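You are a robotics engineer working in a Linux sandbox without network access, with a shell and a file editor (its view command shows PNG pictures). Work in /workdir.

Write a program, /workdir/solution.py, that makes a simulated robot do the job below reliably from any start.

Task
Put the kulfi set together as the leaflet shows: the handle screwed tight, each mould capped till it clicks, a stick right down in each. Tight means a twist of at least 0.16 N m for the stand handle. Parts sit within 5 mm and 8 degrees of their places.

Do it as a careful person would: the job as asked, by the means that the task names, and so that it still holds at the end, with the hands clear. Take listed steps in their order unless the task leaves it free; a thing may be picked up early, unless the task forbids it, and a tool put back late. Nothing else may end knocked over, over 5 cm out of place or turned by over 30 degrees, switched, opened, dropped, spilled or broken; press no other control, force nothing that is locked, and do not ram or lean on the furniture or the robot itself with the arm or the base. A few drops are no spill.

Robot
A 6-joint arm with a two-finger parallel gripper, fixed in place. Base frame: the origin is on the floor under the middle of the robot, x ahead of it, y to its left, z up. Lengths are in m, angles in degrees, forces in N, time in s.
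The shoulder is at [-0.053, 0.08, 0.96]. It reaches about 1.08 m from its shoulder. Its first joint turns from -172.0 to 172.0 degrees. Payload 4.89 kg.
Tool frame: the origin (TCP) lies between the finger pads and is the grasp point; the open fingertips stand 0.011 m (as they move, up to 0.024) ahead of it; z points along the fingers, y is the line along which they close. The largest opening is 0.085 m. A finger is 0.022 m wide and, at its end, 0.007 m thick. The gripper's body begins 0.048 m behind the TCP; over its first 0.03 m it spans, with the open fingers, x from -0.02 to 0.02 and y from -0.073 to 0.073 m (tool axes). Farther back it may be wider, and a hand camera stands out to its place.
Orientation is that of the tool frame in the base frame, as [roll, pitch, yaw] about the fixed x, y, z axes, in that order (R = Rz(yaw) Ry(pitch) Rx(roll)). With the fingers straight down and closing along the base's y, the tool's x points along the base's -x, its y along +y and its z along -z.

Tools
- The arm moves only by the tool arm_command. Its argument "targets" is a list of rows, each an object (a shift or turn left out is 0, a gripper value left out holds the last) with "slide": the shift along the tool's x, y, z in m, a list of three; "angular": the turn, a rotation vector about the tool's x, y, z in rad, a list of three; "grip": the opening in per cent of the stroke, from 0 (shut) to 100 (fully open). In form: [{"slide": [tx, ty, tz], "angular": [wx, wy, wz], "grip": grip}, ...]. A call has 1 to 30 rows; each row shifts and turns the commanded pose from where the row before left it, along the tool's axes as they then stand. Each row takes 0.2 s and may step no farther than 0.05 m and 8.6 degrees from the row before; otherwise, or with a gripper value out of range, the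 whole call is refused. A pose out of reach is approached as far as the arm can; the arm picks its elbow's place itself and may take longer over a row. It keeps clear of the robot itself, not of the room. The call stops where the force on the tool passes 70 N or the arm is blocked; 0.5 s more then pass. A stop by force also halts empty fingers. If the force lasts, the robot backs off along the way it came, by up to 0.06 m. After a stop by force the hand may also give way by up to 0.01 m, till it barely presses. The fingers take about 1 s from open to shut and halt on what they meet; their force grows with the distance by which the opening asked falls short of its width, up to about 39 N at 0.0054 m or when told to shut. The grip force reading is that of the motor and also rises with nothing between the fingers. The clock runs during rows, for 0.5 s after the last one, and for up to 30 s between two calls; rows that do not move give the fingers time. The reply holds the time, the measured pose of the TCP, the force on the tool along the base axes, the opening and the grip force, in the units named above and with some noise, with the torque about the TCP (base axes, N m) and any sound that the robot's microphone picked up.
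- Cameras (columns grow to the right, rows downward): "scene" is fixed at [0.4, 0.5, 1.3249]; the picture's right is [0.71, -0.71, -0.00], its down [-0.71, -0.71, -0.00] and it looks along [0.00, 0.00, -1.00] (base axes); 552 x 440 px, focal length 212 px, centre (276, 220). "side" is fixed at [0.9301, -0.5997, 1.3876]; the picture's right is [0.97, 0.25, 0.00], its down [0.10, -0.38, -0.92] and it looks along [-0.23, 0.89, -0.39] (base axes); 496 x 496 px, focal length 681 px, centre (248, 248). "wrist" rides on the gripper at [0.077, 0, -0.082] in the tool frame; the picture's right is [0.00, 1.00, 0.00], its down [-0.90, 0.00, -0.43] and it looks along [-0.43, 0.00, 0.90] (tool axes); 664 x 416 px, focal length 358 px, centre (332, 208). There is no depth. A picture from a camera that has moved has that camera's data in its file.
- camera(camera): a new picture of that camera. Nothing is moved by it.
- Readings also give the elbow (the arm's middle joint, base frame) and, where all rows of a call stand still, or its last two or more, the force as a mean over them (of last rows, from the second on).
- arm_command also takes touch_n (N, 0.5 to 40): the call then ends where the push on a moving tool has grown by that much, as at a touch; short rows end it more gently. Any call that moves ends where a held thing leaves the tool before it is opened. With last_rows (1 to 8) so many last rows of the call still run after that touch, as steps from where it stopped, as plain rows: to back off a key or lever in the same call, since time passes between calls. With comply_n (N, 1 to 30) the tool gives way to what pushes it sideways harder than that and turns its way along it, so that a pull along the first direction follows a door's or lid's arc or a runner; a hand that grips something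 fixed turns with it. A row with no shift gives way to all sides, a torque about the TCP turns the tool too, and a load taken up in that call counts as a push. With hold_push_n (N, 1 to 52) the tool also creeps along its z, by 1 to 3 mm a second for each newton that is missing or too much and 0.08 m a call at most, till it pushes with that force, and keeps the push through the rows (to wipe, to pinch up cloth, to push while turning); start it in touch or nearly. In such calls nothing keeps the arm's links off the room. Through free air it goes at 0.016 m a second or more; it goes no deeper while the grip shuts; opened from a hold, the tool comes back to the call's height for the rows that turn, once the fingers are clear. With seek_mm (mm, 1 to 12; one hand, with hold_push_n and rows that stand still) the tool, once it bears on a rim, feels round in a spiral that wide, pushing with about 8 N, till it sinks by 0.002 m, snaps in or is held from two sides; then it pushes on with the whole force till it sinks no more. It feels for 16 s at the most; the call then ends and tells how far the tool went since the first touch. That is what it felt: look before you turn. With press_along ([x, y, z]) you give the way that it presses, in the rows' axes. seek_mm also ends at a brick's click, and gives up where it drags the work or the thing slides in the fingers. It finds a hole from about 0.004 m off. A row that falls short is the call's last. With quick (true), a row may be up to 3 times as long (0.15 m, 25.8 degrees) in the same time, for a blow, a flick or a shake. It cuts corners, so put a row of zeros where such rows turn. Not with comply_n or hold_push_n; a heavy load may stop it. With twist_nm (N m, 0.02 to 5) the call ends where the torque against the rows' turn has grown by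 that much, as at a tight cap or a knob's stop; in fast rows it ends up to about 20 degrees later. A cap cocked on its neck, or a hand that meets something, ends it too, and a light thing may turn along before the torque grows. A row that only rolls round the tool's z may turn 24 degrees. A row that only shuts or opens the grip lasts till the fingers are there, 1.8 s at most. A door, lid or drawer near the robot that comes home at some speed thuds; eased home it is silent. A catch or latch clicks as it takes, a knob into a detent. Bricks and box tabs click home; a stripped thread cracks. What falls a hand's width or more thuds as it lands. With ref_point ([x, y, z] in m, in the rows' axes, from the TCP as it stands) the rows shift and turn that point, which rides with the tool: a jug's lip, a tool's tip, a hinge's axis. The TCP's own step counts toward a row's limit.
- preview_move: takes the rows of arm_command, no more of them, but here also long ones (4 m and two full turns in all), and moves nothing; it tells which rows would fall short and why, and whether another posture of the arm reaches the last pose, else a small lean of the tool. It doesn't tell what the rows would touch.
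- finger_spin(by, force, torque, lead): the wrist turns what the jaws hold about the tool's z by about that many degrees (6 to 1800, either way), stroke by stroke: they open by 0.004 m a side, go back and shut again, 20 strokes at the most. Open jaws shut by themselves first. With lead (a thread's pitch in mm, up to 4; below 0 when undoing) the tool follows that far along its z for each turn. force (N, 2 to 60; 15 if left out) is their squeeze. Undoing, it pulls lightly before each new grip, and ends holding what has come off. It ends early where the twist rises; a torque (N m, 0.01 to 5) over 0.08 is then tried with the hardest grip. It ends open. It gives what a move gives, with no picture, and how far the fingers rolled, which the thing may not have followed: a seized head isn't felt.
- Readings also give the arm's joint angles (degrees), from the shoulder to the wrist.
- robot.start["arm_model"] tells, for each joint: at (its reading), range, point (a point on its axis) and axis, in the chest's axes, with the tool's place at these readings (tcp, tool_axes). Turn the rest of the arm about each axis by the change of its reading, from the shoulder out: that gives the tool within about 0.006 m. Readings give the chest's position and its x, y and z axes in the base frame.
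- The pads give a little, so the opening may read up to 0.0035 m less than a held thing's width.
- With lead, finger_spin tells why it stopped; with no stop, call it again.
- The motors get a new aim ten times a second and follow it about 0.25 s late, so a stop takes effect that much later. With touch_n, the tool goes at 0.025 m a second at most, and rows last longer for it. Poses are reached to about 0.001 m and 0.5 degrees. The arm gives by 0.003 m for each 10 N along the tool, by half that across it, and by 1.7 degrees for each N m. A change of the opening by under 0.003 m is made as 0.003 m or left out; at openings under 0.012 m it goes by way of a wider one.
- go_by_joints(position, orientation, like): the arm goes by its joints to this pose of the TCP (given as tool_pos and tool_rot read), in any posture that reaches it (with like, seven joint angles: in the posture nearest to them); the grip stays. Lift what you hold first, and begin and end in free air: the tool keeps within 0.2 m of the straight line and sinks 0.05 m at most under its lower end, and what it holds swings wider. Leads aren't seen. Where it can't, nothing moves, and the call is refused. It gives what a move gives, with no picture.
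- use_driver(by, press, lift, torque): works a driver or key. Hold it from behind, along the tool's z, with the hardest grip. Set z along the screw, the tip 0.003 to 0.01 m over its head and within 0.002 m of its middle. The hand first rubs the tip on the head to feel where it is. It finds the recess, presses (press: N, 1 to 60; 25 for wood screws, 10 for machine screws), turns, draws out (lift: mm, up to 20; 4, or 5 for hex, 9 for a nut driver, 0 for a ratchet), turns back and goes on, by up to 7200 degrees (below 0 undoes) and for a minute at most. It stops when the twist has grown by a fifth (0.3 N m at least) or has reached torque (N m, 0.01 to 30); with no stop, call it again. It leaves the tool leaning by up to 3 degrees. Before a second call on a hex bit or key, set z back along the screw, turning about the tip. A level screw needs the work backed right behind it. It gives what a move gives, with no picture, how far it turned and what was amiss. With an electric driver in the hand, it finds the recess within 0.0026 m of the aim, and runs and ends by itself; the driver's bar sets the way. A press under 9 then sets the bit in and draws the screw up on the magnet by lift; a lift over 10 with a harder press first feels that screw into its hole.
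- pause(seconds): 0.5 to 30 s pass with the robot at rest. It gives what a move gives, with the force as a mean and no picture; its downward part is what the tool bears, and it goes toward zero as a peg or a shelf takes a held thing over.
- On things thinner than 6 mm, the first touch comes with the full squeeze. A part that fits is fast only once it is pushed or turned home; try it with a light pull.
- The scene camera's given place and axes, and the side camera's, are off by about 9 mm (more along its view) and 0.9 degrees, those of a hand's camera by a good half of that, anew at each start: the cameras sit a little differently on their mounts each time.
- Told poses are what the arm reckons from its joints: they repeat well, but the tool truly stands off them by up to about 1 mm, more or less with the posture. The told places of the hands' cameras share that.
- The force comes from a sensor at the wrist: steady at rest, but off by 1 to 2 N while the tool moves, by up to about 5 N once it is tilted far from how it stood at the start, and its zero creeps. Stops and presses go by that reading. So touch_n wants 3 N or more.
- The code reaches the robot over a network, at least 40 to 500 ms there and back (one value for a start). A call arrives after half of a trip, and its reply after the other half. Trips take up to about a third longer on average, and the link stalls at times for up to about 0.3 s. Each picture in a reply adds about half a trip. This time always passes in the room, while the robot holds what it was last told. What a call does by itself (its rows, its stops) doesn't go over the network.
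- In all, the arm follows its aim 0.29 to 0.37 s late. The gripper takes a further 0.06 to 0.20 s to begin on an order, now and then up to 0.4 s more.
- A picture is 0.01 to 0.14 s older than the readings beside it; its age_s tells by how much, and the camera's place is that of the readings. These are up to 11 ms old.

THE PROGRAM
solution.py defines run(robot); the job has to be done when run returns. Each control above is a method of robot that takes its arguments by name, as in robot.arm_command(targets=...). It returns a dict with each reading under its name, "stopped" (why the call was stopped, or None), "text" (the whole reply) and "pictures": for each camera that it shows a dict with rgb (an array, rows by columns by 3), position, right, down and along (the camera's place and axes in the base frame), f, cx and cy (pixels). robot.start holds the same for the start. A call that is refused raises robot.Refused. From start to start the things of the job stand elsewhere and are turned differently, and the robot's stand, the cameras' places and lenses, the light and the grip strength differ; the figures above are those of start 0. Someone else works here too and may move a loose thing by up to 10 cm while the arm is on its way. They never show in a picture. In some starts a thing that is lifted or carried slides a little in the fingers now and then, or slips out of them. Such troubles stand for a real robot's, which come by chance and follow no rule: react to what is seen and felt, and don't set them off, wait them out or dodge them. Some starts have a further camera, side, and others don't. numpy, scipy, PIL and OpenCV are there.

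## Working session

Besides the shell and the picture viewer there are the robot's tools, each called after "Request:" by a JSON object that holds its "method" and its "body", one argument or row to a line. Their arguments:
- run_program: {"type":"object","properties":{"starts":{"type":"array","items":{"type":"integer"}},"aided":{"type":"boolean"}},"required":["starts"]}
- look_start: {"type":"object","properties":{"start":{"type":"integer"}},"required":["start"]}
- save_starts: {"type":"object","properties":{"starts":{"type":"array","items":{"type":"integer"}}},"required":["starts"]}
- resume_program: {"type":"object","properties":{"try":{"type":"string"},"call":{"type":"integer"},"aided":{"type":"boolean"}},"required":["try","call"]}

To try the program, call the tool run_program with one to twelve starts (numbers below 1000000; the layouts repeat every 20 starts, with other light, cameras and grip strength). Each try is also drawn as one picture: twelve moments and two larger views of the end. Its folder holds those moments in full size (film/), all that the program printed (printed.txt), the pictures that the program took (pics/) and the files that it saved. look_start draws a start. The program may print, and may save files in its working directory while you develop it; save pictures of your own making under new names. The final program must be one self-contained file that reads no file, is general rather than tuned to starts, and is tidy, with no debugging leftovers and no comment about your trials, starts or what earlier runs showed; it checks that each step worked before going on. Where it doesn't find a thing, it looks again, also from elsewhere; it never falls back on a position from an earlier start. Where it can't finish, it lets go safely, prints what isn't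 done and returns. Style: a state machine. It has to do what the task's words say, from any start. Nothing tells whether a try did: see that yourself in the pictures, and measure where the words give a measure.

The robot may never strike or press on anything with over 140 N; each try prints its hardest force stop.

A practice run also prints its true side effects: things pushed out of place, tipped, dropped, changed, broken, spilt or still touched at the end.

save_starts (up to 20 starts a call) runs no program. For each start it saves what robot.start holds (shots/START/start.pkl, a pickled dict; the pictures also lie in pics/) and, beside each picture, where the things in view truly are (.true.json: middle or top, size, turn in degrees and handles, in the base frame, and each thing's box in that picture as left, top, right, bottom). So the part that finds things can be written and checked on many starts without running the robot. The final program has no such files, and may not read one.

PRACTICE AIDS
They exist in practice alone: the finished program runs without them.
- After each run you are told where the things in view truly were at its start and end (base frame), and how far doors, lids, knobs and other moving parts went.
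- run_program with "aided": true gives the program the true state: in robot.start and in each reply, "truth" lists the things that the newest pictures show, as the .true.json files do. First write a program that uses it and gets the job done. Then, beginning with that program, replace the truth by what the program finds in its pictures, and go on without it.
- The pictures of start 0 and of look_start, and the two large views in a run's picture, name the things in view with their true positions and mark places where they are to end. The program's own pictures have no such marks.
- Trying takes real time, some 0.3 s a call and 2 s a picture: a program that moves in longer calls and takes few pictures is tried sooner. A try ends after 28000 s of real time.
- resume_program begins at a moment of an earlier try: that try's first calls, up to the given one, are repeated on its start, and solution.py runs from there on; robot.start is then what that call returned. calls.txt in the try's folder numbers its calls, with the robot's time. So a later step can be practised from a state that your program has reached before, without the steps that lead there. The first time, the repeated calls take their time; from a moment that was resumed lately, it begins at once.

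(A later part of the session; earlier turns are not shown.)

Request:
{"method": "run_program", "body": {
  "starts": [52340,52342,52343,52344,52346]
}}

```text
start 52340: the program ran to its end; ended at 916 s after 473 calls; force stops 0; side effects: none; picture: runs/034_start52340/film.png
truly, at the start (base frame, m): kulfi stand middle [0.581, 0.657, 0.796], turned 31.0 degrees; mould plate middle [0.219, 0.871, 0.784], turned 56.0 degrees; kulfi mould middle [0.706, 0.271, 0.805], turned -44.0 degrees; bamboo stick middle [0.305, 0.684, 0.83], turned -46.0 degrees; kulfi mould middle [0.755, 0.323, 0.805], turned -44.0 degrees; bamboo stick middle [0.334, 0.712, 0.83], turned -46.0 degrees; kulfi mould middle [0.824, 0.371, 0.805], turned -160.0 degrees; bamboo stick middle [0.363, 0.74, 0.83], turned -46.0 degrees; kulfi mould middle [0.759, 0.22, 0.805], turned -44.0 degrees; bamboo stick middle [0.332, 0.657, 0.83], turned -46.0 degrees; kulfi mould middle [0.816, 0.249, 0.805], turned 42.0 degrees; bamboo stick middle [0.36, 0.685, 0.83], turned -46.0 degrees; kulfi mould middle [0.935, 0.359, 0.776], turned 139.0 degrees; bamboo stick middle [0.389, 0.713, 0.83], turned -46.0 degrees; stand handle middle [0.403, 0.8, 0.781], turned 5.0 degrees; mould cap middle [0.599, 0.374, 0.779], turned -44.0 degrees
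truly, at the end (base frame, m): kulfi stand middle [0.581, 0.657, 0.796], turned 31.0 degrees; mould plate middle [0.582, 0.657, 0.811], turned -29.0 degrees; kulfi mould middle [0.638, 0.69, 0.804], turned -49.0 degrees; bamboo stick middle [0.525, 0.624, 0.833], turned -64.0 degrees; kulfi mould middle [0.525, 0.624, 0.804], turned -35.0 degrees; bamboo stick middle [0.582, 0.589, 0.833], turned -65.0 degrees; kulfi mould middle [0.58, 0.722, 0.804], turned -124.0 degrees; bamboo stick middle [0.639, 0.624, 0.833], turned -93.0 degrees; kulfi mould middle [0.524, 0.689, 0.804], turned -18.0 degrees; bamboo stick middle [0.523, 0.689, 0.833], turned -134.0 degrees; kulfi mould middle [0.639, 0.625, 0.804], turned 96.0 degrees; bamboo stick middle [0.58, 0.722, 0.833], turned -25.0 degrees; kulfi mould middle [0.582, 0.59, 0.804], turned -82.0 degrees; bamboo stick middle [0.638, 0.689, 0.834], turned -62.0 degrees; stand handle middle [0.581, 0.657, 0.87], turned -162.0 degrees; mould cap middle [0.639, 0.625, 0.845], turned -61.0 degrees
mould: the mould slipped out of the fingers
The kulfi set is put together.

start 52342: the program ran to its end; ended at 880 s after 452 calls; force stops 0; side effects: none; picture: runs/034_start52342/film.png
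truly, at the start (base frame, m): kulfi stand middle [0.494, 0.773, 0.796], turned -140.0 degrees; mould plate middle [0.117, 0.976, 0.784], turned -178.0 degrees; kulfi mould middle [0.614, 0.416, 0.805], turned -115.0 degrees; bamboo stick middle [0.221, 0.808, 0.83], turned -47.0 degrees; kulfi mould middle [0.689, 0.489, 0.805], turned -46.0 degrees; bamboo stick middle [0.25, 0.835, 0.83], turned -47.0 degrees; kulfi mould middle [0.741, 0.54, 0.805], turned -46.0 degrees; bamboo stick middle [0.279, 0.862, 0.83], turned -47.0 degrees; kulfi mould middle [0.689, 0.386, 0.805], turned -46.0 degrees; bamboo stick middle [0.247, 0.78, 0.83], turned -47.0 degrees; kulfi mould middle [0.741, 0.436, 0.805], turned -46.0 degrees; bamboo stick middle [0.276, 0.807, 0.83], turned -47.0 degrees; kulfi mould middle [0.833, 0.489, 0.805], turned -130.0 degrees; bamboo stick middle [0.305, 0.834, 0.83], turned -47.0 degrees; stand handle middle [0.374, 0.921, 0.778], turned 108.0 degrees; mould cap middle [0.499, 0.519, 0.778], turned 28.0 degrees
truly, at the end (base frame, m): kulfi stand middle [0.483, 0.753, 0.796], turned -138.0 degrees; mould plate middle [0.482, 0.753, 0.811], turned 102.0 degrees; kulfi mould middle [0.42, 0.773, 0.804], turned -117.0 degrees; bamboo stick middle [0.433, 0.708, 0.833], turned -60.0 degrees; kulfi mould middle [0.496, 0.689, 0.804], turned 7.0 degrees; bamboo stick middle [0.495, 0.689, 0.833], turned -64.0 degrees; kulfi mould middle [0.468, 0.816, 0.804], turned -82.0 degrees; bamboo stick middle [0.545, 0.731, 0.834], turned -15.0 degrees; kulfi mould middle [0.531, 0.797, 0.804], turned -5.0 degrees; bamboo stick middle [0.419, 0.772, 0.834], turned -111.0 degrees; kulfi mould middle [0.544, 0.732, 0.804], turned -55.0 degrees;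 bamboo stick middle [0.467, 0.815, 0.833], turned -39.0 degrees; kulfi mould middle [0.433, 0.708, 0.804], turned -113.0 degrees; bamboo stick middle [0.53, 0.796, 0.834], turned -66.0 degrees; stand handle middle [0.483, 0.753, 0.87], turned -96.0 degrees; mould cap middle [0.544, 0.732, 0.845], turned -81.0 degrees
The kulfi set is put together.

start 52343: the program ran to its end; ended at 1246 s after 697 calls; force stops 0; side effects: kulfi stick3 on the floor; picture: runs/034_start52343/film.png
truly, at the start (base frame, m): kulfi stand middle [0.416, 0.702, 0.796], turned -163.0 degrees; mould plate middle [0.049, 0.947, 0.783], turned 25.0 degrees; kulfi mould middle [0.644, 0.408, 0.805], turned -102.0 degrees; bamboo stick middle [0.17, 0.781, 0.83], turned -48.0 degrees; kulfi mould middle [0.666, 0.472, 0.805], turned -41.0 degrees; bamboo stick middle [0.199, 0.808, 0.83], turned -48.0 degrees; kulfi mould middle [0.715, 0.54, 0.805], turned 2.0 degrees; bamboo stick middle [0.229, 0.834, 0.83], turned -48.0 degrees; kulfi mould middle [0.676, 0.326, 0.805], turned 9.0 degrees; bamboo stick middle [0.195, 0.753, 0.83], turned -48.0 degrees; kulfi mould middle [0.776, 0.363, 0.776], turned 57.0 degrees; bamboo stick middle [0.225, 0.779, 0.83], turned -48.0 degrees; kulfi mould middle [0.769, 0.478, 0.805], turned -41.0 degrees; bamboo stick middle [0.254, 0.806, 0.83], turned -48.0 degrees; stand handle middle [0.315, 0.904, 0.778], turned -49.0 degrees; mould cap middle [0.507, 0.515, 0.779], turned -41.0 degrees
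truly, at the end (base frame, m): kulfi stand middle [0.416, 0.702, 0.796], turned -163.0 degrees; mould plate middle [0.416, 0.702, 0.811], turned -44.0 degrees; kulfi mould middle [0.369, 0.746, 0.804], turned -129.0 degrees; bamboo stick middle [0.351, 0.683, 0.834], turned -61.0 degrees; kulfi mould middle [0.43, 0.766, 0.804], turned -37.0 degrees; bamboo stick middle [0.463, 0.657, 0.833], turned -31.0 degrees; kulfi mould middle [0.478, 0.72, 0.804], turned 127.0 degrees; bamboo stick middle [0.369, 0.746, 0.833], turned -2.0 degrees; kulfi mould middle [0.352, 0.684, 0.804], turned 44.0 degrees; bamboo stick middle [0.249, 0.344, 0.003], turned -41.0 degrees; kulfi mould middle [0.401, 0.637, 0.804], turned -172.0 degrees; bamboo stick middle [0.478, 0.719, 0.833], turned -57.0 degrees; kulfi mould middle [0.463, 0.657, 0.804], turned -49.0 degrees; bamboo stick middle [0.43, 0.765, 0.833], turned -58.0 degrees; stand handle middle [0.416, 0.702, 0.87], turned -41.0 degrees; mould cap middle [0.369, 0.746, 0.845], turned -7.0 degrees
stick: the stick slipped out of the fingers
stick: the stick can't be set down as it is held
Not done: stick, check

start 52344: the program ran to its end; ended at 778 s after 428 calls; force stops 0; side effects: none; picture: runs/034_start52344/film.png
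truly, at the start (base frame, m): kulfi stand middle [0.385, 0.591, 0.796], turned 13.0 degrees; mould plate middle [0.167, 0.881, 0.787], turned -80.0 degrees; kulfi mould middle [0.544, 0.287, 0.805], turned -48.0 degrees; bamboo stick middle [0.154, 0.669, 0.83], turned -46.0 degrees; kulfi mould middle [0.598, 0.335, 0.805], turned -48.0 degrees; bamboo stick middle [0.183, 0.696, 0.83], turned -46.0 degrees; kulfi mould middle [0.661, 0.403, 0.805], turned -27.0 degrees; bamboo stick middle [0.212, 0.724, 0.83], turned -46.0 degrees; kulfi mould middle [0.567, 0.225, 0.805], turned -28.0 degrees; bamboo stick middle [0.181, 0.641, 0.83], turned -46.0 degrees; kulfi mould middle [0.741, 0.26, 0.777], turned -122.0 degrees; bamboo stick middle [0.21, 0.669, 0.83], turned -46.0 degrees; kulfi mould middle [0.732, 0.331, 0.805], turned 59.0 degrees; bamboo stick middle [0.239, 0.696, 0.83], turned -46.0 degrees; stand handle middle [0.282, 0.764, 0.818], turned -46.0 degrees; mould cap middle [0.445, 0.397, 0.779], turned -48.0 degrees
truly, at the end (base frame, m): kulfi stand middle [0.385, 0.591, 0.796], turned 13.0 degrees; mould plate middle [0.385, 0.591, 0.811], turned -107.0 degrees; kulfi mould middle [0.43, 0.542, 0.804], turned 74.0 degrees; bamboo stick middle [0.365, 0.526, 0.833], turned -69.0 degrees; kulfi mould middle [0.403, 0.654, 0.804], turned 48.0 degrees; bamboo stick middle [0.321, 0.574, 0.833], turned -62.0 degrees; kulfi mould middle [0.341, 0.639, 0.804], turned -55.0 degrees; bamboo stick middle [0.43, 0.542, 0.833], turned -27.0 degrees; kulfi mould middle [0.321, 0.574, 0.804], turned 16.0 degrees; bamboo stick middle [0.34, 0.638, 0.834], turned -64.0 degrees; kulfi mould middle [0.448, 0.605, 0.804], turned -69.0 degrees; bamboo stick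 middle [0.448, 0.605, 0.833], turned -62.0 degrees; kulfi mould middle [0.365, 0.526, 0.804], turned 30.0 degrees; bamboo stick middle [0.403, 0.653, 0.833], turned -63.0 degrees; stand handle middle [0.385, 0.591, 0.87], turned -61.0 degrees; mould cap middle [0.341, 0.639, 0.845], turned 14.0 degrees
mould: the mould slipped out of the fingers
The kulfi set is put together.

start 52346: the program ran to its end; ended at 844 s after 421 calls; force stops 0; side effects: none; picture: runs/034_start52346/film.png
truly, at the start (base frame, m): kulfi stand middle [0.475, 0.659, 0.796], turned -31.0 degrees; mould plate middle [0.121, 0.926, 0.787], turned -158.0 degrees; kulfi mould middle [0.639, 0.35, 0.805], turned 173.0 degrees; bamboo stick middle [0.212, 0.767, 0.83], turned -45.0 degrees; kulfi mould middle [0.713, 0.381, 0.805], turned -46.0 degrees; bamboo stick middle [0.24, 0.795, 0.83], turned -45.0 degrees; kulfi mould middle [0.74, 0.478, 0.805], turned 172.0 degrees; bamboo stick middle [0.268, 0.824, 0.83], turned -45.0 degrees; kulfi mould middle [0.678, 0.263, 0.805], turned -6.0 degrees; bamboo stick middle [0.239, 0.74, 0.83], turned -45.0 degrees; kulfi mould middle [0.816, 0.329, 0.777], turned 73.0 degrees; bamboo stick middle [0.267, 0.768, 0.83], turned -45.0 degrees; kulfi mould middle [0.78, 0.411, 0.805], turned -45.0 degrees; bamboo stick middle [0.295, 0.797, 0.83], turned -45.0 degrees; stand handle middle [0.344, 0.838, 0.781], turned 80.0 degrees; mould cap middle [0.521, 0.466, 0.779], turned -45.0 degrees
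truly, at the end (base frame, m): kulfi stand middle [0.475, 0.659, 0.796], turned -31.0 degrees; mould plate middle [0.475, 0.659, 0.811], turned 149.0 degrees; kulfi mould middle [0.476, 0.724, 0.804], turned 106.0 degrees; bamboo stick middle [0.417, 0.626, 0.833], turned -64.0 degrees; kulfi mould middle [0.418, 0.691, 0.804], turned -50.0 degrees; bamboo stick middle [0.473, 0.592, 0.833], turned -63.0 degrees; kulfi mould middle [0.533, 0.69, 0.804], turned -177.0 degrees; bamboo stick middle [0.419, 0.691, 0.833], turned -78.0 degrees; kulfi mould middle [0.417, 0.625, 0.804], turned 12.0 degrees; bamboo stick middle [0.532, 0.625, 0.833], turned -134.0 degrees; kulfi mould middle [0.473, 0.592, 0.804], turned -89.0 degrees; bamboo stick middle [0.477, 0.724, 0.833], turned -53.0 degrees; kulfi mould middle [0.532, 0.625, 0.804], turned -31.0 degrees; bamboo stick middle [0.533, 0.69, 0.833], turned -62.0 degrees; stand handle middle [0.475, 0.659, 0.87], turned -141.0 degrees; mould cap middle [0.532, 0.625, 0.845], turned -64.0 degrees
The kulfi set is put together.
```

View /workdir/runs/034_start52343/film.png

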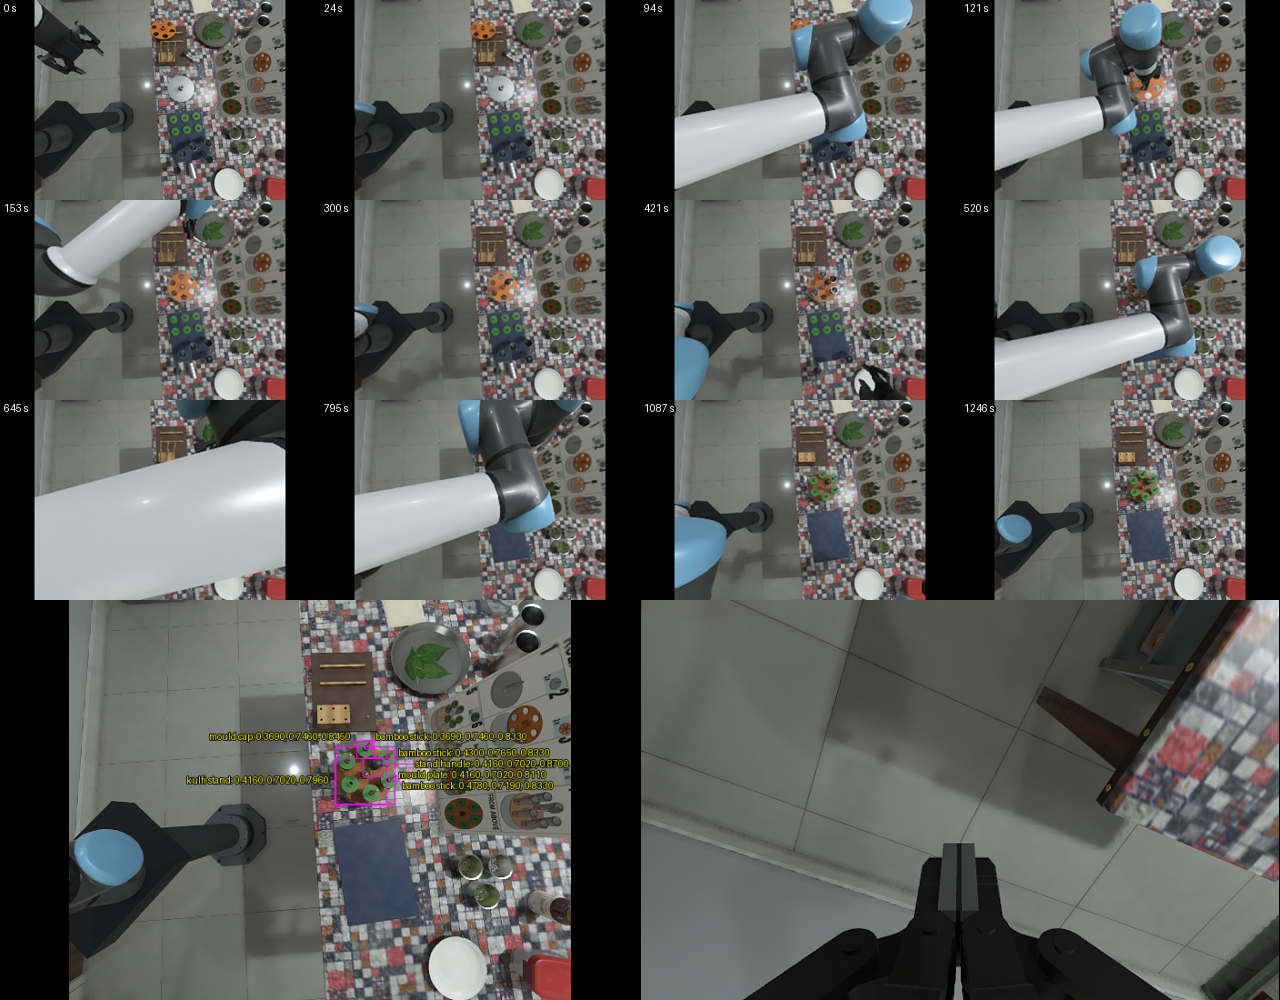

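```bash
cd /workdir/runs/034_start52343; ls; cat printed.txt; ls pics | wc -l; wc -l calls.txt; sed -n 1,5p calls.txt | cut -c1-300; wc -l /workdir/dev/src/*
```

```text
calls.txt
film
film.png
pics
printed.txt
solution.py
stick: the stick slipped out of the fingers
stick: the stick can't be set down as it is held
Not done: stick, check
428
697 calls.txt
1 1.9 s arm_command
2 5.5 s arm_command
3 5.6 s camera
4 7.6 s arm_command
5 7.7 s camera
  106 /workdir/dev/src/a_head.py
  180 /workdir/dev/src/b_arm.py
  144 /workdir/dev/src/b_shapes.py
  151 /workdir/dev/src/c_view.py
  103 /workdir/dev/src/d_fit.py
  153 /workdir/dev/src/e_find.py
  164 /workdir/dev/src/f_terrain.py
  232 /workdir/dev/src/g_plan.py
  231 /workdir/dev/src/h_world.py
  280 /workdir/dev/src/i_hand.py
  272 /workdir/dev/src/j_job.py
 2016 total
```

```bash
cd /workdir/dev/src; cat a_head.py b_arm.py
```

```text
"""Puts the kulfi set together in the leaflet's order: plate, handle, moulds, caps, sticks.

The wrist camera is calibrated on the table cloth, and the parts are found by fitting their shapes
to its pictures (World). Grips and paths are chosen on a height map of the table (Planner). Each
grasp and each set-down is checked by sight and by touch (Hand). A state machine takes the steps
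in turn, and after any setback it looks at the scene anew (Job).
"""
import collections
import enum
import functools
import itertools
from dataclasses import dataclass

import cv2
import numpy as np
from scipy import ndimage
from scipy.optimize import least_squares
from scipy.spatial.transform import Rotation

MM = 0.001
UP = np.array([0.0, 0.0, 1.0])


class Setback(Exception):
    """A step did not go as planned; the scene, and above all the doubtful part, needs a new look."""

    def __init__(self, message, doubtful=None):
        super().__init__(message)
        self.doubtful = doubtful


# ---------------------------------------------------------------- geometry

def norm(v):
    return np.linalg.norm(v, axis=-1)


def unit(v):
    v = np.asarray(v, float)
    return v / np.maximum(norm(v), 1e-12)[..., None]


def dot(a, b):
    return np.sum(a * b, axis=-1)


def angle(a, b):
    """Angle between directions, in degrees."""
    return np.degrees(np.arccos(np.clip(dot(unit(a), unit(b)), -1, 1)))


def heading(degrees):
    """Level unit vector(s) at the given bearing."""
    a = np.radians(degrees)
    return np.stack([np.cos(a), np.sin(a), np.zeros_like(a)], axis=-1)


def bearing(v):
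    return np.degrees(np.arctan2(v[..., 1], v[..., 0]))


def ramp(value, low, high):
    """0 at low, rising evenly to 1 at high."""
    return np.clip((value - low) / (high - low), 0, 1)


def wrap(degrees, period=360.0):
    return (degrees + period / 2) % period - period / 2


def turn(axis, degrees):
    """Rotation matrix (or matrices) about an axis."""
    return Rotation.from_rotvec(unit(axis) * np.radians(degrees)[..., None]).as_matrix()


def frame(z, x_hint):
    """Rotation matrix (or matrices) with the given z, and x as near the hint as it can be."""
    z, x_hint = np.broadcast_arrays(unit(z), np.asarray(x_hint, float))
    x = unit(x_hint - z * dot(x_hint, z)[..., None])
    return np.stack([x, np.cross(z, x), z], axis=-1)


def pose(rotation, position):
    """Homogeneous matrix (or matrices)."""
    rotation, position = np.asarray(rotation), np.asarray(position)
    out = np.zeros(np.broadcast_shapes(rotation.shape[:-2], position.shape[:-1]) + (4, 4))
    out[..., :3, :3], out[..., :3, 3], out[..., 3, 3] = rotation, position, 1
    return out


def shifted(poses, shift):
    return pose(poses[..., :3, :3], poses[..., :3, 3] + shift)


def carry(poses, points):
    """Points given in the frame of each pose, in the outer frame."""
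    origins = poses[:3, 3] if poses.ndim == 2 else poses[..., None, :3, 3]
    return points @ np.swapaxes(poses[..., :3, :3], -1, -2) + origins


def turn_between(a, b):
    """Rotation vector from pose a to pose b, in a's axes."""
    return Rotation.from_matrix(a[:3, :3].T @ b[:3, :3]).as_rotvec()


inverse = np.linalg.inv


# ---------------------------------------------------------------- the arm

class Kinematics:
    """Closed-form joints of the arm, elbow up, with lengths from the robot's own model."""

    def __init__(self, start):
        model = start["arm_model"]
        points = np.array(model["point"]) + start["chest position"]
        axes = np.array(model["axis"])
        tcp = np.array(model["tcp"]) + start["chest position"]
        self.base = points[0]
        self.offset = dot(points[5] - self.base, axes[1])
        self.upper = norm(np.cross(points[3] - points[1], axes[1]))
        self.fore = norm(np.cross(points[4] - points[3], axes[1]))
        self.wrist = abs(dot(points[6] - points[5], axes[5]))
        self.hand = dot(tcp - points[5], axes[6])
        self.limits = np.array(model["range"])[[0, 1, 3, 4, 5, 6]]

    def outward(self, position):
        return unit((position - self.base) * [1, 1, 0])

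    def radius(self, position):
        return norm((position - self.base)[..., :2])

    def _plane(self, position, z):
        """The wrist's centre, the first joint, and the axes of the joints around the wrist."""
        centre = position - self.hand * z
        first = bearing(centre - self.base) - np.degrees(
            np.arcsin(np.clip(self.offset / self.radius(centre), -1, 1)))
        side = heading(first + 90)
        return centre, first, side, unit(np.cross(side, z))

    def tool_pose(self, position, z, roll):
        """The pose with the fingers along z and the last joint at the given reading."""
        back = self._plane(position, z)[3]
        a = np.radians(roll)[..., None]
        return pose(frame(z, back * np.cos(a) + np.cross(z, back) * np.sin(a)), position)

    def roll(self, poses):
        x, z = poses[..., :3, 0], poses[..., :3, 2]
        back = self._plane(poses[..., :3, 3], z)[3]
        return np.degrees(np.arctan2(dot(np.cross(back, x), z), dot(back, x)))

    def solve(self, poses):
        """Spare reach in m (below zero where a pose can't be taken) and points along the links."""
        z = poses[..., :3, 2]
        centre, first, side, back = self._plane(poses[..., :3, 3], z)
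        outer = centre + self.wrist * back
        inner = outer - self.offset * side
        ahead = heading(first)
        span = norm(inner - self.base)
        lean = np.arctan2(dot(inner - self.base, ahead), (inner - self.base)[..., 2])
        bend = np.arccos(np.clip((span ** 2 - self.upper ** 2 - self.fore ** 2)
                                 / (2 * self.upper * self.fore), -1, 1))
        second = lean - np.arctan2(self.fore * np.sin(bend), self.upper + self.fore * np.cos(bend))
        tip = np.arctan2(-back[..., 2], -dot(back, ahead))
        joints = np.stack([first, np.degrees(second), np.degrees(bend),
                           np.degrees(second + bend + tip), angle(side, z), self.roll(poses)], -1)
        inside = np.all((joints > self.limits[:, 0] + 2) & (joints < self.limits[:, 1] - 2), -1)
        inside &= (abs(joints[..., 4] - 90) < 72) & (joints[..., 2] < 145)
        spare = np.minimum(self.upper + self.fore - span,     # a nearly straight wrist has none either
                           ramp(abs(joints[..., 4] - 90), 62, 57) * 0.03)
        elbow = self.base + self.upper * (ahead * np.sin(second)[..., None]
                                          + UP * np.cos(second)[..., None])
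        links = np.stack([centre + 0.035 * z, centre - 0.015 * (z + back), (centre + outer) / 2,
                          outer + 0.015 * back, (outer + inner) / 2, inner - 0.015 * side,
                          0.88 * inner + 0.12 * elbow, 0.75 * inner + 0.25 * elbow], -2)
        return np.where(inside, spare, -1.0), links

    def between(self, a, b, bulge=0.0):
        """Poses from a to b that swing round the base and keep the last joint within its range."""
        start, end = a[:3, 3], b[:3, 3]
        rolls = self.roll(np.stack([a, b]))
        swing = wrap(bearing(end - self.base) - bearing(start - self.base))
        count = max((norm(end - start) + 2 * abs(bulge)) / 0.008, angle(a[:3, 2], b[:3, 2]) / 2,
                    abs(rolls[1] - rolls[0]) / 4)
        t = np.linspace(0, 1, int(count) + 2)[:, None]
        back, forth = turn(UP, np.array(-swing)), turn(UP, swing * t[:, 0])

        def blend(p, q):
            return np.einsum("nij,nj->ni", forth, (1 - t) * p + t * (back @ q))

        places = self.base + blend(start - self.base, end - self.base)
        return self.tool_pose(places + bulge * np.sin(np.pi * t) * self.outward(places),
                              unit(blend(a[:3, 2], b[:3, 2])),
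                              rolls[0] + t[:, 0] * (rolls[1] - rolls[0]))


def straight(a, b, spacing=0.004):
    """Poses on the straight line from a to b."""
    rotation = turn_between(a, b)
    count = max(norm(b[:3, 3] - a[:3, 3]) / spacing, np.degrees(norm(rotation)) / 2)
    t = np.linspace(0, 1, int(count) + 2)[:, None]
    return pose(a[:3, :3] @ Rotation.from_rotvec(t * rotation).as_matrix(),
                (1 - t) * a[:3, 3] + t * b[:3, 3])


class Arm:
    """Turns poses into rows, and keeps track of the commanded pose that rows start from."""

    STROKE = 0.085

    def __init__(self, robot):
        self.robot = robot
        self.grip = 100.0
        self.heard = ""
        self.note(robot.start)
        self.aim = self.pose

    def note(self, reply):
        self.reply = reply
        self.pose = pose(Rotation.from_euler("xyz", reply["tool_rot"], degrees=True).as_matrix(),
                         reply["tool_pos"])
        self.gap = reply["finger_gap"]
        self.force = np.array(reply.get("mean force", reply["wrist_force"]))
        self.heard += str(reply.get("heard", ""))
        self.stopped = next((key for key in reply if "leant" in key), reply["stopped"])

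    @property
    def gripping(self):
        return self.grip == 0 and self.gap > 0.003 and self.reply["grasp_force"] > 8

    def follow(self, path, step=0.04, **options):
        """Goes along the poses of a path; tells whether it got to their end without a stop."""
        lengths = [max(norm(b[:3, 3] - a[:3, 3]) / step,
                       np.degrees(norm(turn_between(a, b))) / min(8.0, step * 400))
                   for a, b in zip(path, path[1:])]
        progress = np.concatenate([[0], np.cumsum(lengths)])
        count = max(1, int(np.ceil(progress[-1])))
        places = np.interp(np.linspace(0, progress[-1], count + 1)[1:], progress, range(len(path)))
        poses = []
        for place in places:
            i = min(int(place), len(path) - 2)
            a, b, t = path[i], path[i + 1], place - i
            poses.append(pose(a[:3, :3] @ Rotation.from_rotvec(t * turn_between(a, b)).as_matrix(),
                              (1 - t) * a[:3, 3] + t * b[:3, 3]))
        poses.append(poses[-1])
        for first in range(0, len(poses), 30):
            rows = []
            for target in poses[first:first + 30]:
                slide = (inverse(self.aim) @ target)[:3, 3]
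                rows.append({"slide": slide.tolist(), "grip": self.grip,
                             "angular": turn_between(self.aim, target).tolist()})
                self.aim = target
            self.note(self.robot.arm_command(targets=rows, **options))
            if self.stopped:
                self.aim = self.pose
                return False
        return True

    def move(self, target, step=0.04, **options):
        return self.follow(np.stack([self.aim, target]), step, **options)

    def settle(self):
        """With nothing pushing on the tool, its measured pose corrects the reckoned aim."""
        off = norm(self.pose[:3, 3] - self.aim[:3, 3])
        share = 0.4 if off < 0.002 else 1.0
        self.aim = pose(self.aim[:3, :3] @ Rotation.from_rotvec(
            share * turn_between(self.aim, self.pose)).as_matrix(),
            (1 - share) * self.aim[:3, 3] + share * self.pose[:3, 3])

    def by_joints(self, target):
        """Goes to a pose in a posture like the one that the arm had at the start."""
        orientation = Rotation.from_matrix(target[:3, :3]).as_euler("xyz", degrees=True)
        self.note(self.robot.go_by_joints(position=target[:3, 3].tolist(), orientation=orientation.tolist(),
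                                          like=list(self.robot.start["joint angles"])))
        self.aim = self.pose

    def set_gap(self, gap):
        self.grip = float(np.clip(100 * gap / self.STROKE, 0, 100))
        self.note(self.robot.arm_command(targets=[{"grip": self.grip}]))

    def spin(self, degrees, **options):
        """Turns what is between the fingers, stroke by stroke."""
        self.note(self.robot.finger_spin(by=degrees, **options))
        self.aim, self.grip = self.pose, min(100.0, 100 * self.gap / self.STROKE)
```

```bash
cd /workdir/dev/src; cat i_hand.py
```

```text
# ---------------------------------------------------------------- skills

TOUCH = 5.0         # N that count as a touch
PRESS = 52.0        # N, the hardest push that a push fit is given
PROBES = [MM * radius * heading(direction)      # offsets at which a part is offered to its place
          for radius, step in ((0, 360), (1.4, 60), (2.7, 30)) for direction in np.arange(0.0, 360, step)]


class Hand:
    """Looks, picks up and sets down, and checks each of these."""

    def __init__(self, robot):
        self.robot, self.arm, self.kinematics = robot, Arm(robot), Kinematics(robot.start)
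        self.world = World(self.kinematics.base[2] - 0.2)
        self.held = self.origin = None

    def planner(self, *without):
        return Planner(self.kinematics, self.world.terrain(*without))

    def snap(self):
        view = View(self.robot.camera(camera="wrist")["pictures"]["wrist"], self.arm.pose, self.arm.gap)
        if self.world.mount is not None:
            self.world.develop(view)
        return view

    def check_hold(self):
        if self.held and not self.arm.gripping:
            lost, self.held = self.held, None
            self.world.parts.remove(lost)
            raise Setback(f"the {lost.kind.name} slipped out of the fingers")

    def follow(self, path, step=0.04, **options):
        """Goes along a path on which nothing should be met."""
        arrived = self.arm.follow(path, step, **options)
        self.check_hold()
        if not arrived:
            raise Setback(f"the arm was stopped: {self.arm.stopped}")

    def route(self, tool, gap):
        if self.world.table is None:
            return [self.kinematics.between(self.arm.aim, tool)]
        body = body_of(self.arm.gap, self.held)
        return self.planner().route(self.arm.aim, tool, body, body if gap is None else body_of(gap))

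    def go_home(self):
        """Rises clear of everything and takes a pose from which any other can be reached."""
        here, level = self.arm.aim, self.world.height + 0.33
        if self.world.table and here[2, 3] < level:
            self.arm.follow(straight(here, self.planner().raised(here, level)), 0.02)
            self.check_hold()
        place = (self.kinematics.base + 0.55 * self.kinematics.outward(here[:3, 3])) * [1, 1, 0]
        self.arm.by_joints(self.kinematics.tool_pose(place + level * UP, -UP, np.array(0.0)))
        self.check_hold()

    def go(self, tool, gap=None):
        """Takes the hand to a pose through free air, to arrive with the given opening."""
        legs = self.route(tool, gap)
        if legs is None:
            LOG("home")  # DEV
            self.go_home()
            legs = self.route(tool, gap)
        if legs is None:
            raise Setback("no free path was found")
        for leg in legs:
            if leg is legs[-1] and gap is not None and abs(gap - self.arm.gap) > 0.002:
                self.arm.set_gap(gap)
            if not np.allclose(leg[0], leg[-1], atol=1e-4):
                self.follow(leg, 0.04 if len(legs) == 1 or leg is not legs[-1] else 0.03)
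        self.arm.settle()

    def feel(self, tools, force=TOUCH):
        """Goes through some poses until the hand touches something; tells whether it did."""
        arrived = self.arm.follow(np.stack([self.arm.aim, *tools]), 0.005, touch_n=force)
        self.check_hold()
        return not arrived

    def way_out(self, part, tool, gap):
        shift = self.planner(part).way_out(part.kind, part.pose, tool, gap)
        return -BACK_OFF * tool[:3, 2] if shift is None else shift

    def withdraw(self, part):
        """Takes the open fingers away from a part."""
        self.arm.move(shifted(self.arm.aim, self.way_out(part, self.arm.aim, self.arm.gap)), 0.02)
        self.arm.settle()

    def views_of(self, target, distance=0.25, rolls=(-70, 0, 70)):
        """Pictures of a place from several sides."""
        views = []
        for roll in sorted(rolls, reverse=bool(self.kinematics.roll(self.arm.aim) > 0)):
            tool = self.planner().vantage(target, distance, roll, body_of(self.arm.gap))
            if tool is not None:
                self.go(tool)
                views.append(self.snap())
        return views

    def look_round(self, target, doubtful=None):
        """Brings what is known about the surroundings of a place up to date."""
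        self.world.update(self.views_of(target, 0.3), Chart.around(target[None], 0.22), doubtful)

    def seek_anew(self, part):
        """Looks for a part that may have rolled or tipped since the fingers left it."""
        self.world.parts.remove(part)
        self.look_round(part.middle)

    def confirm(self, part, views, leeway=0.006):
        """Makes sure that a part has not gone or moved far; tells whether it was plain to see."""
        expected = part.middle
        seen = self.world.refit(part, views)
        if seen is False or norm(part.middle - expected) > leeway:
            raise Setback(f"the {part.kind.name} is not where it was", part)
        return bool(seen)

    def survey(self, rounds):
        """Pictures of the whole table in rows of several postures, wider and other each round."""
        world, kinematics = self.world, self.kinematics

        def row(bearings, radius, height, tilt, roll):
            views = []
            here = bearing(self.arm.aim[:3, 3] - kinematics.base)
            for direction in sorted(bearings, reverse=bool(here > np.mean(bearings))):
                out = heading(direction)
                place = (kinematics.base + radius * out) * [1, 1, 0] + (world.height + height) * UP
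                z = out * np.sin(np.radians(tilt)) - UP * np.cos(np.radians(tilt))
                self.go(kinematics.tool_pose(place, z, np.array(roll + 25.0 * (rounds % 2))), 0)
                views.append(self.snap())
            return views

        views = row(workplace(self.robot.start, kinematics, world.height) + np.arange(-54, 55, 18),
                    0.58, 0.36, 0, -12)
        busy = np.array([cv2.Laplacian(view.grey[60:250, 200:460], cv2.CV_32F).std() for view in views])
        bearings = np.array([bearing(view.tool[:3, 3] - kinematics.base) for view in views])
        LOG("busy", bearings, busy)  # DEV
        bearings = bearings[busy > (0.5 - 0.1 * rounds) * busy.max()]
        low, high = bearings.min(), bearings.max()
        views += row(np.linspace(low + 5, high - 5, 5), 0.7, 0.34, 5, 85 if rounds % 2 else -85)
        views += row(np.linspace(low, high, 6), 0.76, 0.33, 25, 135 if rounds % 2 == 0 else -160)
        if world.mount is None:
            world.mount, world.height = calibrate(views, world.height)
            world.white = white_of(views)
            LOG("calibrated", world.height, world.mount[:3, 3] / MM)  # DEV
            for view in views:
                world.develop(view)
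        chart = Chart.around(np.array([view.on_level(view.centre, world.height) for view in views]), 0.28)
        world.update(views, chart)
        world.table = Table(views, chart, world.height, kinematics.base)
        world.explain_table()
        for place in world.hunches:
            if world.missing() and world.terrain().bears(place[None]):
                self.look_round(place)
        world.explain_table()

    def reach_for(self, part, tool, gap):
        """Brings the fingers round a part, the tool's pose being given in the part's frame."""
        out = self.way_out(part, part.pose @ tool, gap)
        self.go(shifted(part.pose @ tool, out), gap)
        self.confirm(part, [self.snap()])
        grasp = part.pose @ tool
        self.feel([shifted(grasp, 0.8 * out), grasp], 4)
        LOG("reached", part.kind.name, (self.arm.pose - grasp)[:3, 3] / MM)  # DEV
        try:
            if (self.arm.pose - grasp)[2, 3] > (0.003 if part.pose[2, 2] > 0.5 else 0.006):
                raise Setback(f"the fingers met something on the way to the {part.kind.name}", part)
            self.confirm(part, [self.snap()], 0.004)
        except Setback:
            self.withdraw(part)
            raise

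    def grasp(self, part, tool, width):
        self.reach_for(part, tool, width + SLACK)
        if part.kind is STICK and rest_of(STICK, part.pose).lying:      # the tips must be right down
            self.feel([shifted(self.arm.aim, -0.006 * UP)], 3)
        self.arm.set_gap(0)
        if not (self.arm.gripping and -0.005 < self.arm.gap - width < 0.003):
            self.arm.set_gap(max(width, self.arm.gap) + SLACK)
            self.withdraw(part)
            raise Setback(f"the fingers did not close on the {part.kind.name} as they should", part)

    def pick(self, part, way):
        self.grasp(part, way.tool, way.grip.width)
        self.held, self.origin = part, part.pose
        part.in_hand = inverse(self.arm.pose) @ part.pose
        part.in_hand = centred(part.in_hand, fingertip(self.arm.gap))
        lifts = shifted(self.arm.aim, np.arange(0.02, 0.14, 0.005)[:, None] * UP)
        clear = self.world.terrain().room(lifts, body_of(self.arm.gap, part)) >= 4
        self.follow(np.stack([self.arm.aim, lifts[np.argmax(clear)]]), 0.015)

    def drag(self, handle, way):
        """Draws the lying handle along by one of its shoulders."""
        self.reach_for(handle, way.tool, 0)
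        shift, before = (way.end - handle.pose)[:3, 3], self.arm.pose
        play = 0.014 * unit(shift)
        self.feel([shifted(self.arm.aim, shift + play)], 2.5 * TOUCH)
        handle.pose = shifted(handle.pose, (self.arm.pose - before)[:3, 3] * [1, 1, 0] - play)
        self.arm.move(shifted(self.arm.aim, -play / 2), 0.005)
        self.withdraw(handle)

    def let_go(self):
        part, self.held = self.held, None
        self.arm.set_gap(self.arm.gap + SLACK + MM)
        part.pose, part.in_hand = self.arm.pose @ part.in_hand, None
        self.withdraw(part)

    def offer(self, end, seat, support=None):
        """Brings the held part down to an end pose, which moves along with its support.

        Before each try the camera shows how both lie; later tries are made a little aside.
        """
        part = self.held
        for offset in PROBES if support else PROBES[:3]:
            tool = end @ inverse(part.in_hand)
            self.go(self.planner().raised(tool, tool[2, 3] + seat.depth + seat.hover))
            view = self.snap()
            self.world.refit_held(part, view)
            if support:
                before = support.pose
                self.confirm(support, [view])
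                end = support.pose @ inverse(before) @ end
            LOG("offer", offset / MM)  # DEV
            if self.lower(shifted(end, offset), seat):
                return
        raise Setback(f"the {part.kind.name} did not go down into its place")

    def lower(self, goal, seat):
        """Lowers the held part by touch and tells whether it got down; if not, lifts it again."""
        part = self.held
        tool = self.planner().set_down_pose(part, goal, self.arm.gap)
        if tool is None:
            raise Setback(f"the {part.kind.name} can't be set down as it is held")
        above = shifted(tool, (seat.depth + 0.006) * UP)
        self.go(above)
        for force in (TOUCH, 2.5 * TOUCH):
            touched = self.feel([shifted(tool, -0.008 * UP)], force)
            LOG("lowered", part.kind.name, force, touched, (self.arm.pose - tool)[:3, 3] / MM)  # DEV
            if touched and self.arm.pose[2, 3] - tool[2, 3] < seat.slack:
                return True
        self.follow(np.stack([self.arm.aim, above]), 0.01)
        if not touched:
            raise Setback(f"nothing bore the {part.kind.name} where it should rest")
        return False

    def press(self, done):
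        """Pushes down harder and harder until it is done; tells whether it got done."""
        start, idle = self.arm.aim, self.arm.force[2]
        for depth in np.arange(0.006, 0.055, 0.005):
            if done() or self.arm.force[2] - idle > PRESS - 6:
                break
            self.arm.move(shifted(start, -depth * UP), 0.005)
        self.arm.move(shifted(start, -0.001 * UP), 0.01)
        return done()

    def put_back(self):
        """Returns the held part to where it was taken from, or sets it down as near as can be."""
        self.arm.move(shifted(self.arm.aim, 0.01 * UP), 0.01)
        try:
            self.offer(self.origin, ORIGIN)
        except Setback:
            if self.held:
                self.arm.move(shifted(self.arm.aim, -0.3 * UP), 0.005, touch_n=TOUCH)
        if self.held:
            self.let_go()


def centred(in_hand, tip):
    """A part's pose in the tool's frame, once the pads have brought its axis between them."""
    axis = in_hand[:3, 2]
    rotation = frame(axis * [1, 0, 1], in_hand[:3, 0])
    height = dot((tip - 0.008) * UP - in_hand[:3, 3], axis)
    return pose(rotation, (carry(in_hand, height * UP) - height * rotation[:, 2]) * [1, 0, 1])


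def workplace(start, kinematics, height):
    """The bearing at which the scene camera shows the green caps, or else the tool's own."""
    view = View(start["pictures"]["scene"], None, None)
    green = tint((view.rgb / white_of([view])).astype(np.float32), "green") > 0.5
    pixels = np.argwhere(cv2.morphologyEx(np.uint8(green), cv2.MORPH_OPEN, np.ones((2, 2))))[:, ::-1]
    places = view.on_level(pixels, height)
    places = places[(abs(kinematics.radius(places) - 0.75) < 0.35) & (places[:, 0] > -0.2)]
    return np.median(bearing((places if len(places) > 30 else np.array(start["tool_pos"])) - kinematics.base))
```

```bash
cd /workdir/dev/src; cat j_job.py
```

```text
# ---------------------------------------------------------------- the job

State = enum.Enum("State", "SURVEY DRAW_IN PLATE HANDLE TIGHTEN MOULD CAP CLICK STICK CHECK RECOVER END")
EASY_REACH = 0.86       # how far from the base the stand may be for the hand to work on it upright
TWIST = 0.25            # N m for the handle
LEAD = 1.25             # mm, the pitch of its thread
STAGES = {              # tilts at which a part is set down for a new grip; a leaning cap falls upright
    PLATE: (0,), HANDLE: (0, 88), MOULD: (0, 84), CAP: (0, 44, 146), STICK: (90,)}
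PATIENCE = 10           # setbacks in a row after which the job is given up


class Job:
    """The state machine. Each state does one step; what is then still undone decides the next."""

    def __init__(self, robot):
        self.hand = Hand(robot)
        self.world, self.arm, self.kinematics = self.hand.world, self.hand.arm, self.hand.kinematics
        self.surveys = self.setbacks = self.furthest = 0
        self.tried = collections.Counter()      # what was tried since the last step that worked
        self.doubtful = None                    # the part that the last setback was about
        self.silent_caps = 0                    # pressed with full force, but not heard to click
        self.checked = False
        self.troubles = (Setback, robot.Refused, ValueError, cv2.error)
        self.steps = {
            State.SURVEY: self.survey, State.DRAW_IN: self.draw_in, State.TIGHTEN: self.tighten,
            State.CLICK: self.click, State.CHECK: self.check, State.RECOVER: self.recover,
            **{State[kind.name.upper()]: functools.partial(self.mount, kind) for kind in SEATS}}

    def run(self):
        state = State.SURVEY
        while state is not State.END and self.setbacks < PATIENCE:
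            state = self.hand.robot.checkpoint(self, state); LOG("STATE", state.name)  # DEV
            try:
                self.steps[state]()
                state = self.next_state()
            except self.troubles as trouble:
                print(f"{state.name.lower()}: {trouble}")
                LOG("SETBACK", trouble)  # DEV
                self.setbacks += 1
                self.doubtful = getattr(trouble, "doubtful", None)
                state = State.RECOVER
            progress = sum(1 + part.fast for part in self.world.parts if part.slot is not None)
            if progress > self.furthest:
                self.furthest, self.setbacks = progress, 0
                self.tried.clear()
        self.finish()

    def undone(self):
        """The steps that are still to be done, in the leaflet's order."""
        world = self.world
        for kind in SEATS:
            seated = [part for part in world.of(kind) if part.slot is not None]
            if kind is CAP and not all(part.fast for part in seated):
                yield State.CLICK
            if len(seated) < COUNTS[kind]:
                yield State[kind.name.upper()]
            if kind is HANDLE and not any(part.fast for part in seated):
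                yield State.TIGHTEN
        if not self.checked:
            yield State.CHECK

    def next_state(self):
        if not self.world.anchor:
            return State.SURVEY
        state = next(self.undone(), State.END)
        kind = next((kind for kind in SEATS if kind.name == state.name.lower()), None)
        if kind and not self.world.loose(kind):
            return State.SURVEY
        if kind and self.kinematics.radius(self.world.anchor.middle) > EASY_REACH + 0.01:
            return State.DRAW_IN
        return state

    def survey(self):
        self.setbacks += 2 * (self.surveys > 0)
        self.surveys += 1
        self.hand.survey(self.surveys - 1)
        self.study_stand()

    def study_stand(self):
        """The hexagon on the stand's post only shows from close by."""
        stand = self.world.anchor
        if stand and stand.kind is STAND:
            self.hand.confirm(stand, self.hand.views_of(stand.middle + 0.02 * UP, 0.17, (-80, 0, 80)))

    def study_lying(self, part):
        """Looks closely at a part that isn't upright; a poor fit has it sought anew, once."""
        plain = self.hand.confirm(part, self.hand.views_of(part.middle, 0.22, (-60, 60)), 0.015)
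        if not plain and not self.tried[part.kind]:
            self.tried[part.kind] += 1
            raise Setback(f"it is unclear how the {part.kind.name} lies", part)

    def recover(self):
        """Empties the hand and looks at the place of the trouble; a doubtful loose part is sought anew."""
        world, hand, doubtful = self.world, self.hand, self.doubtful
        place = doubtful.middle if doubtful else self.arm.pose[:3, 3] * [1, 1, 0] + world.height * UP
        if hand.held:
            hand.put_back()
        if doubtful in world.parts and doubtful.slot is None:
            world.parts.remove(doubtful)
        if world.table:
            hand.look_round(place, doubtful)
            if world.anchor and norm(world.anchor.middle - place) < 0.2:
                self.study_stand()

    def draw_in(self):
        """Slides the stand nearer, by the topmost part that is fixed to it."""
        world, hand = self.world, self.hand
        top = world.seated(HANDLE) or world.anchor
        shift = (EASY_REACH - self.kinematics.radius(top.middle)) * self.kinematics.outward(top.middle)
        ways = hand.planner(top).transfers(top.kind, top.pose, [(shifted(top.pose, shift), 0, 0)])
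        way = min(ways, key=lambda way: way.cost, default=None)
        if way is None:
            raise Setback("the stand is out of reach", top)
        hand.grasp(top, way.tool, way.grip.width)
        before = self.arm.pose
        self.arm.move(shifted(self.arm.aim, shift), 0.006)
        self.arm.set_gap(way.grip.width + SLACK)
        world.put(world.anchor, shifted(world.anchor.pose, (self.arm.pose - before)[:3, 3] * [1, 1, 0]))
        hand.withdraw(top)
        hand.confirm(world.anchor, hand.views_of(world.anchor.middle, 0.18, (-80, 0, 80)), 0.01)

    def doubt(self, way):
        """A way's cost, raised if its like has been tried in vain."""
        return way.cost + self.tried[way.grip] + self.tried[way.grip.width]

    def detours(self, planner, part, goals):
        """Ways to first bring a part somewhere else, where it can be gripped better."""
        kind = part.kind
        spots = planner.terrain.free_spots(lambda at: abs(self.kinematics.radius(at) - 0.71) < 0.14)
        stages = [resting(kind, tilt, spot, direction) for spot in spots for tilt in STAGES[kind]
                  for direction in range(0, 360, 45 if tilt else 360)]
        stages = [stage for stage in stages if planner.has_room(kind, stage)]
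        drawn = [shifted(part.pose, sign * length * unit(part.pose[:3, 2] * [1, 1, 0]))
                 for length in (0.02, 0.04, 0.06, 0.08) for sign in (1, -1)
                 if kind is HANDLE and rest_of(kind, part.pose).lying]
        if not stages:
            return
        onward = planner.onward_costs(kind, stages + drawn, goals)
        ends = [(stage, cost + 3 * planner.terrain.exposure(stage) - 1, None)
                for stage, cost in zip(stages, onward)]
        yield from planner.transfers(kind, part.pose, ends)
        if drawn:
            yield from planner.drags(part.pose, list(zip(drawn, np.minimum(onward[len(stages):], 30))))

    def choose(self, part):
        """The best way to take a part into the set, or to a free spot for a better grip; or None."""
        world, kind, planner = self.world, part.kind, self.hand.planner(part)
        goals = [(world.goal(kind, slot), slot) for slot in world.open_slots(kind)]
        far_first = 40 * (part.pose[2, 2] > 0.9)
        farthest = max(self.kinematics.radius(goal[:3, 3]) for goal, _ in goals)
        ends = [(goal, min(2, far_first * (farthest - self.kinematics.radius(goal[:3, 3]))), slot)
                for goal, slot in goals]
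        ways = list(planner.transfers(kind, part.pose, ends))
        if min(map(self.doubt, ways), default=np.inf) > 7:
            ways += self.detours(planner, part, [goal for goal, _ in goals])
        for way in sorted(ways, key=self.doubt):
            if all(planner.way_out(kind, place, place @ way.tool, way.grip.width + SLACK) is not None
                   for place in (part.pose, way.end)):
                return way
        return None

    def mount(self, kind):
        """Takes one part of a kind into the set; those that lie go first, then the nearest."""
        world, hand = self.world, self.hand
        self.checked = False
        parts = sorted(world.loose(kind), key=lambda part: (
            part.pose[2, 2] > 0.9, norm(part.middle - world.anchor.middle)))
        for part in parts:
            if part.pose[2, 2] < 0.995:
                self.study_lying(part)
            way = self.choose(part)
            if way:
                break
        else:
            world.table.clear_round(parts[0], 0.035)    # next time, touch has to tell if there is room
            raise Setback(f"no grip on the {kind.name} was found", parts[0])
        LOG("way", kind.name, part.middle, "cost", way.cost, "slot", way.slot, "width", way.grip.width, "pitch", angle(way.tool[:3, 2], -UP), "tilts", [angle((p @ way.tool)[:3, 2], -UP) for p in (part.pose, way.end)])  # DEV
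        self.tried.update([way.grip, way.grip.width])
        self.setbacks += 0.5 * (way.slot is None)       # detours can't go on for ever
        if not way.grip.width:
            hand.drag(part, way)
            hand.seek_anew(part)
            return
        hand.pick(part, way)
        if way.slot is None:
            hand.offer(way.end, CLOTH)
            hand.let_go()
            hand.seek_anew(part)
            return
        self.arm.heard = ""
        hand.offer(way.end, SEATS[kind], world.support(kind, way.slot))
        if kind is CAP:
            part.fast = hand.press(self.clicked)
        hand.let_go()
        part.pose, part.slot = aligned(kind, part.pose, world.goal(kind, way.slot)), way.slot
        if not world.refit(part, [hand.snap()]):
            hand.confirm(part, hand.views_of(part.middle))

    def clicked(self):
        return any(sound in self.arm.heard for sound in ("snap", "click"))

    def from_above(self, part, height, gap, tilts=(0, 10, 20)):
        """The tool's pose, in a part's frame, with the fingertips on its axis at a height."""
        grips = []
        for tilt in tilts:
            rotation = turn([0, 1, 0], np.array(180.0 - tilt))
            grips.append(Grip(pose(rotation, height * UP - fingertip(gap) * rotation[:, 2]), gap, 0))
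        costs = self.hand.planner(part).site_costs(part.kind, part.pose, grips, 0.05)
        if not np.isfinite(costs.min()):
            raise Setback(f"the {part.kind.name} can't be reached from above", part)
        k, spin = np.unravel_index(costs.argmin(), costs.shape)
        return SPINS[spin] @ grips[k].tool

    def tighten(self):
        """Screws the handle down until the twist rises, and sees that it has sunk."""
        world, hand, handle = self.world, self.hand, self.world.seated(HANDLE)
        hand.reach_for(handle, self.from_above(handle, 0.079, HANDLE.width, (0,)), HANDLE.width + SLACK)
        for _ in range(4):
            self.arm.spin(720, force=15, torque=TWIST, lead=LEAD)
            if self.arm.stopped:
                break
        tight = "torque" in (self.arm.stopped or "")
        hand.withdraw(handle)
        views = hand.views_of(handle.middle, 0.2, (-70, 70))
        hand.confirm(world.anchor, views)
        handle.pose = shifted(world.goal(HANDLE, 0), -THREAD / 2 * UP)
        hand.confirm(handle, views)
        sunk = (world.goal(HANDLE, 0) - handle.pose)[2, 3]
        LOG("sunk", sunk, tight)  # DEV
        if not tight or sunk < THREAD / 2:
            raise Setback("the handle did not screw down tight", handle)
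        handle.fast = True

    def click(self):
        """Presses a seated cap that has not been heard to click."""
        cap = next(part for part in self.world.of(CAP) if part.slot is not None and not part.fast)
        hand = self.hand
        hand.reach_for(cap, self.from_above(cap, CAP.length + 0.008, 0), 0)
        self.arm.heard = ""
        touched = hand.feel([shifted(self.arm.aim, -0.02 * UP)])
        clicked = touched and hand.press(self.clicked)
        hand.withdraw(cap)
        if not touched:
            raise Setback("the fingertips did not meet the cap", cap)
        self.silent_caps += not clicked
        cap.fast = True

    def check(self):
        """Looks the finished set over."""
        world = self.world
        views = self.hand.views_of(world.anchor.middle + 0.06 * UP, 0.28)
        for part in [world.anchor] + world.of(CAP) + world.of(STICK):
            self.hand.confirm(part, views)
        self.checked = True

    def finish(self):
        """Lets go, takes the hand clear and tells what is not done."""
        try:
            if self.hand.held:
                self.hand.put_back()
            self.hand.go_home()
        except self.troubles as trouble:
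            print(f"while taking the hand clear: {trouble}")
        undone = [state.name.lower() for state in self.undone()]
        if self.silent_caps:
            undone.append(f"no click was heard from {self.silent_caps} of the caps")
        print("Not done: " + ", ".join(undone) if undone else "The kulfi set is put together.")


def run(robot):
    robot = Recorder(robot); globals()["LOG"] = robot.log; np.set_printoptions(suppress=True, precision=3, linewidth=250, legacy="1.25")  # DEV
    Job(robot).run()
```

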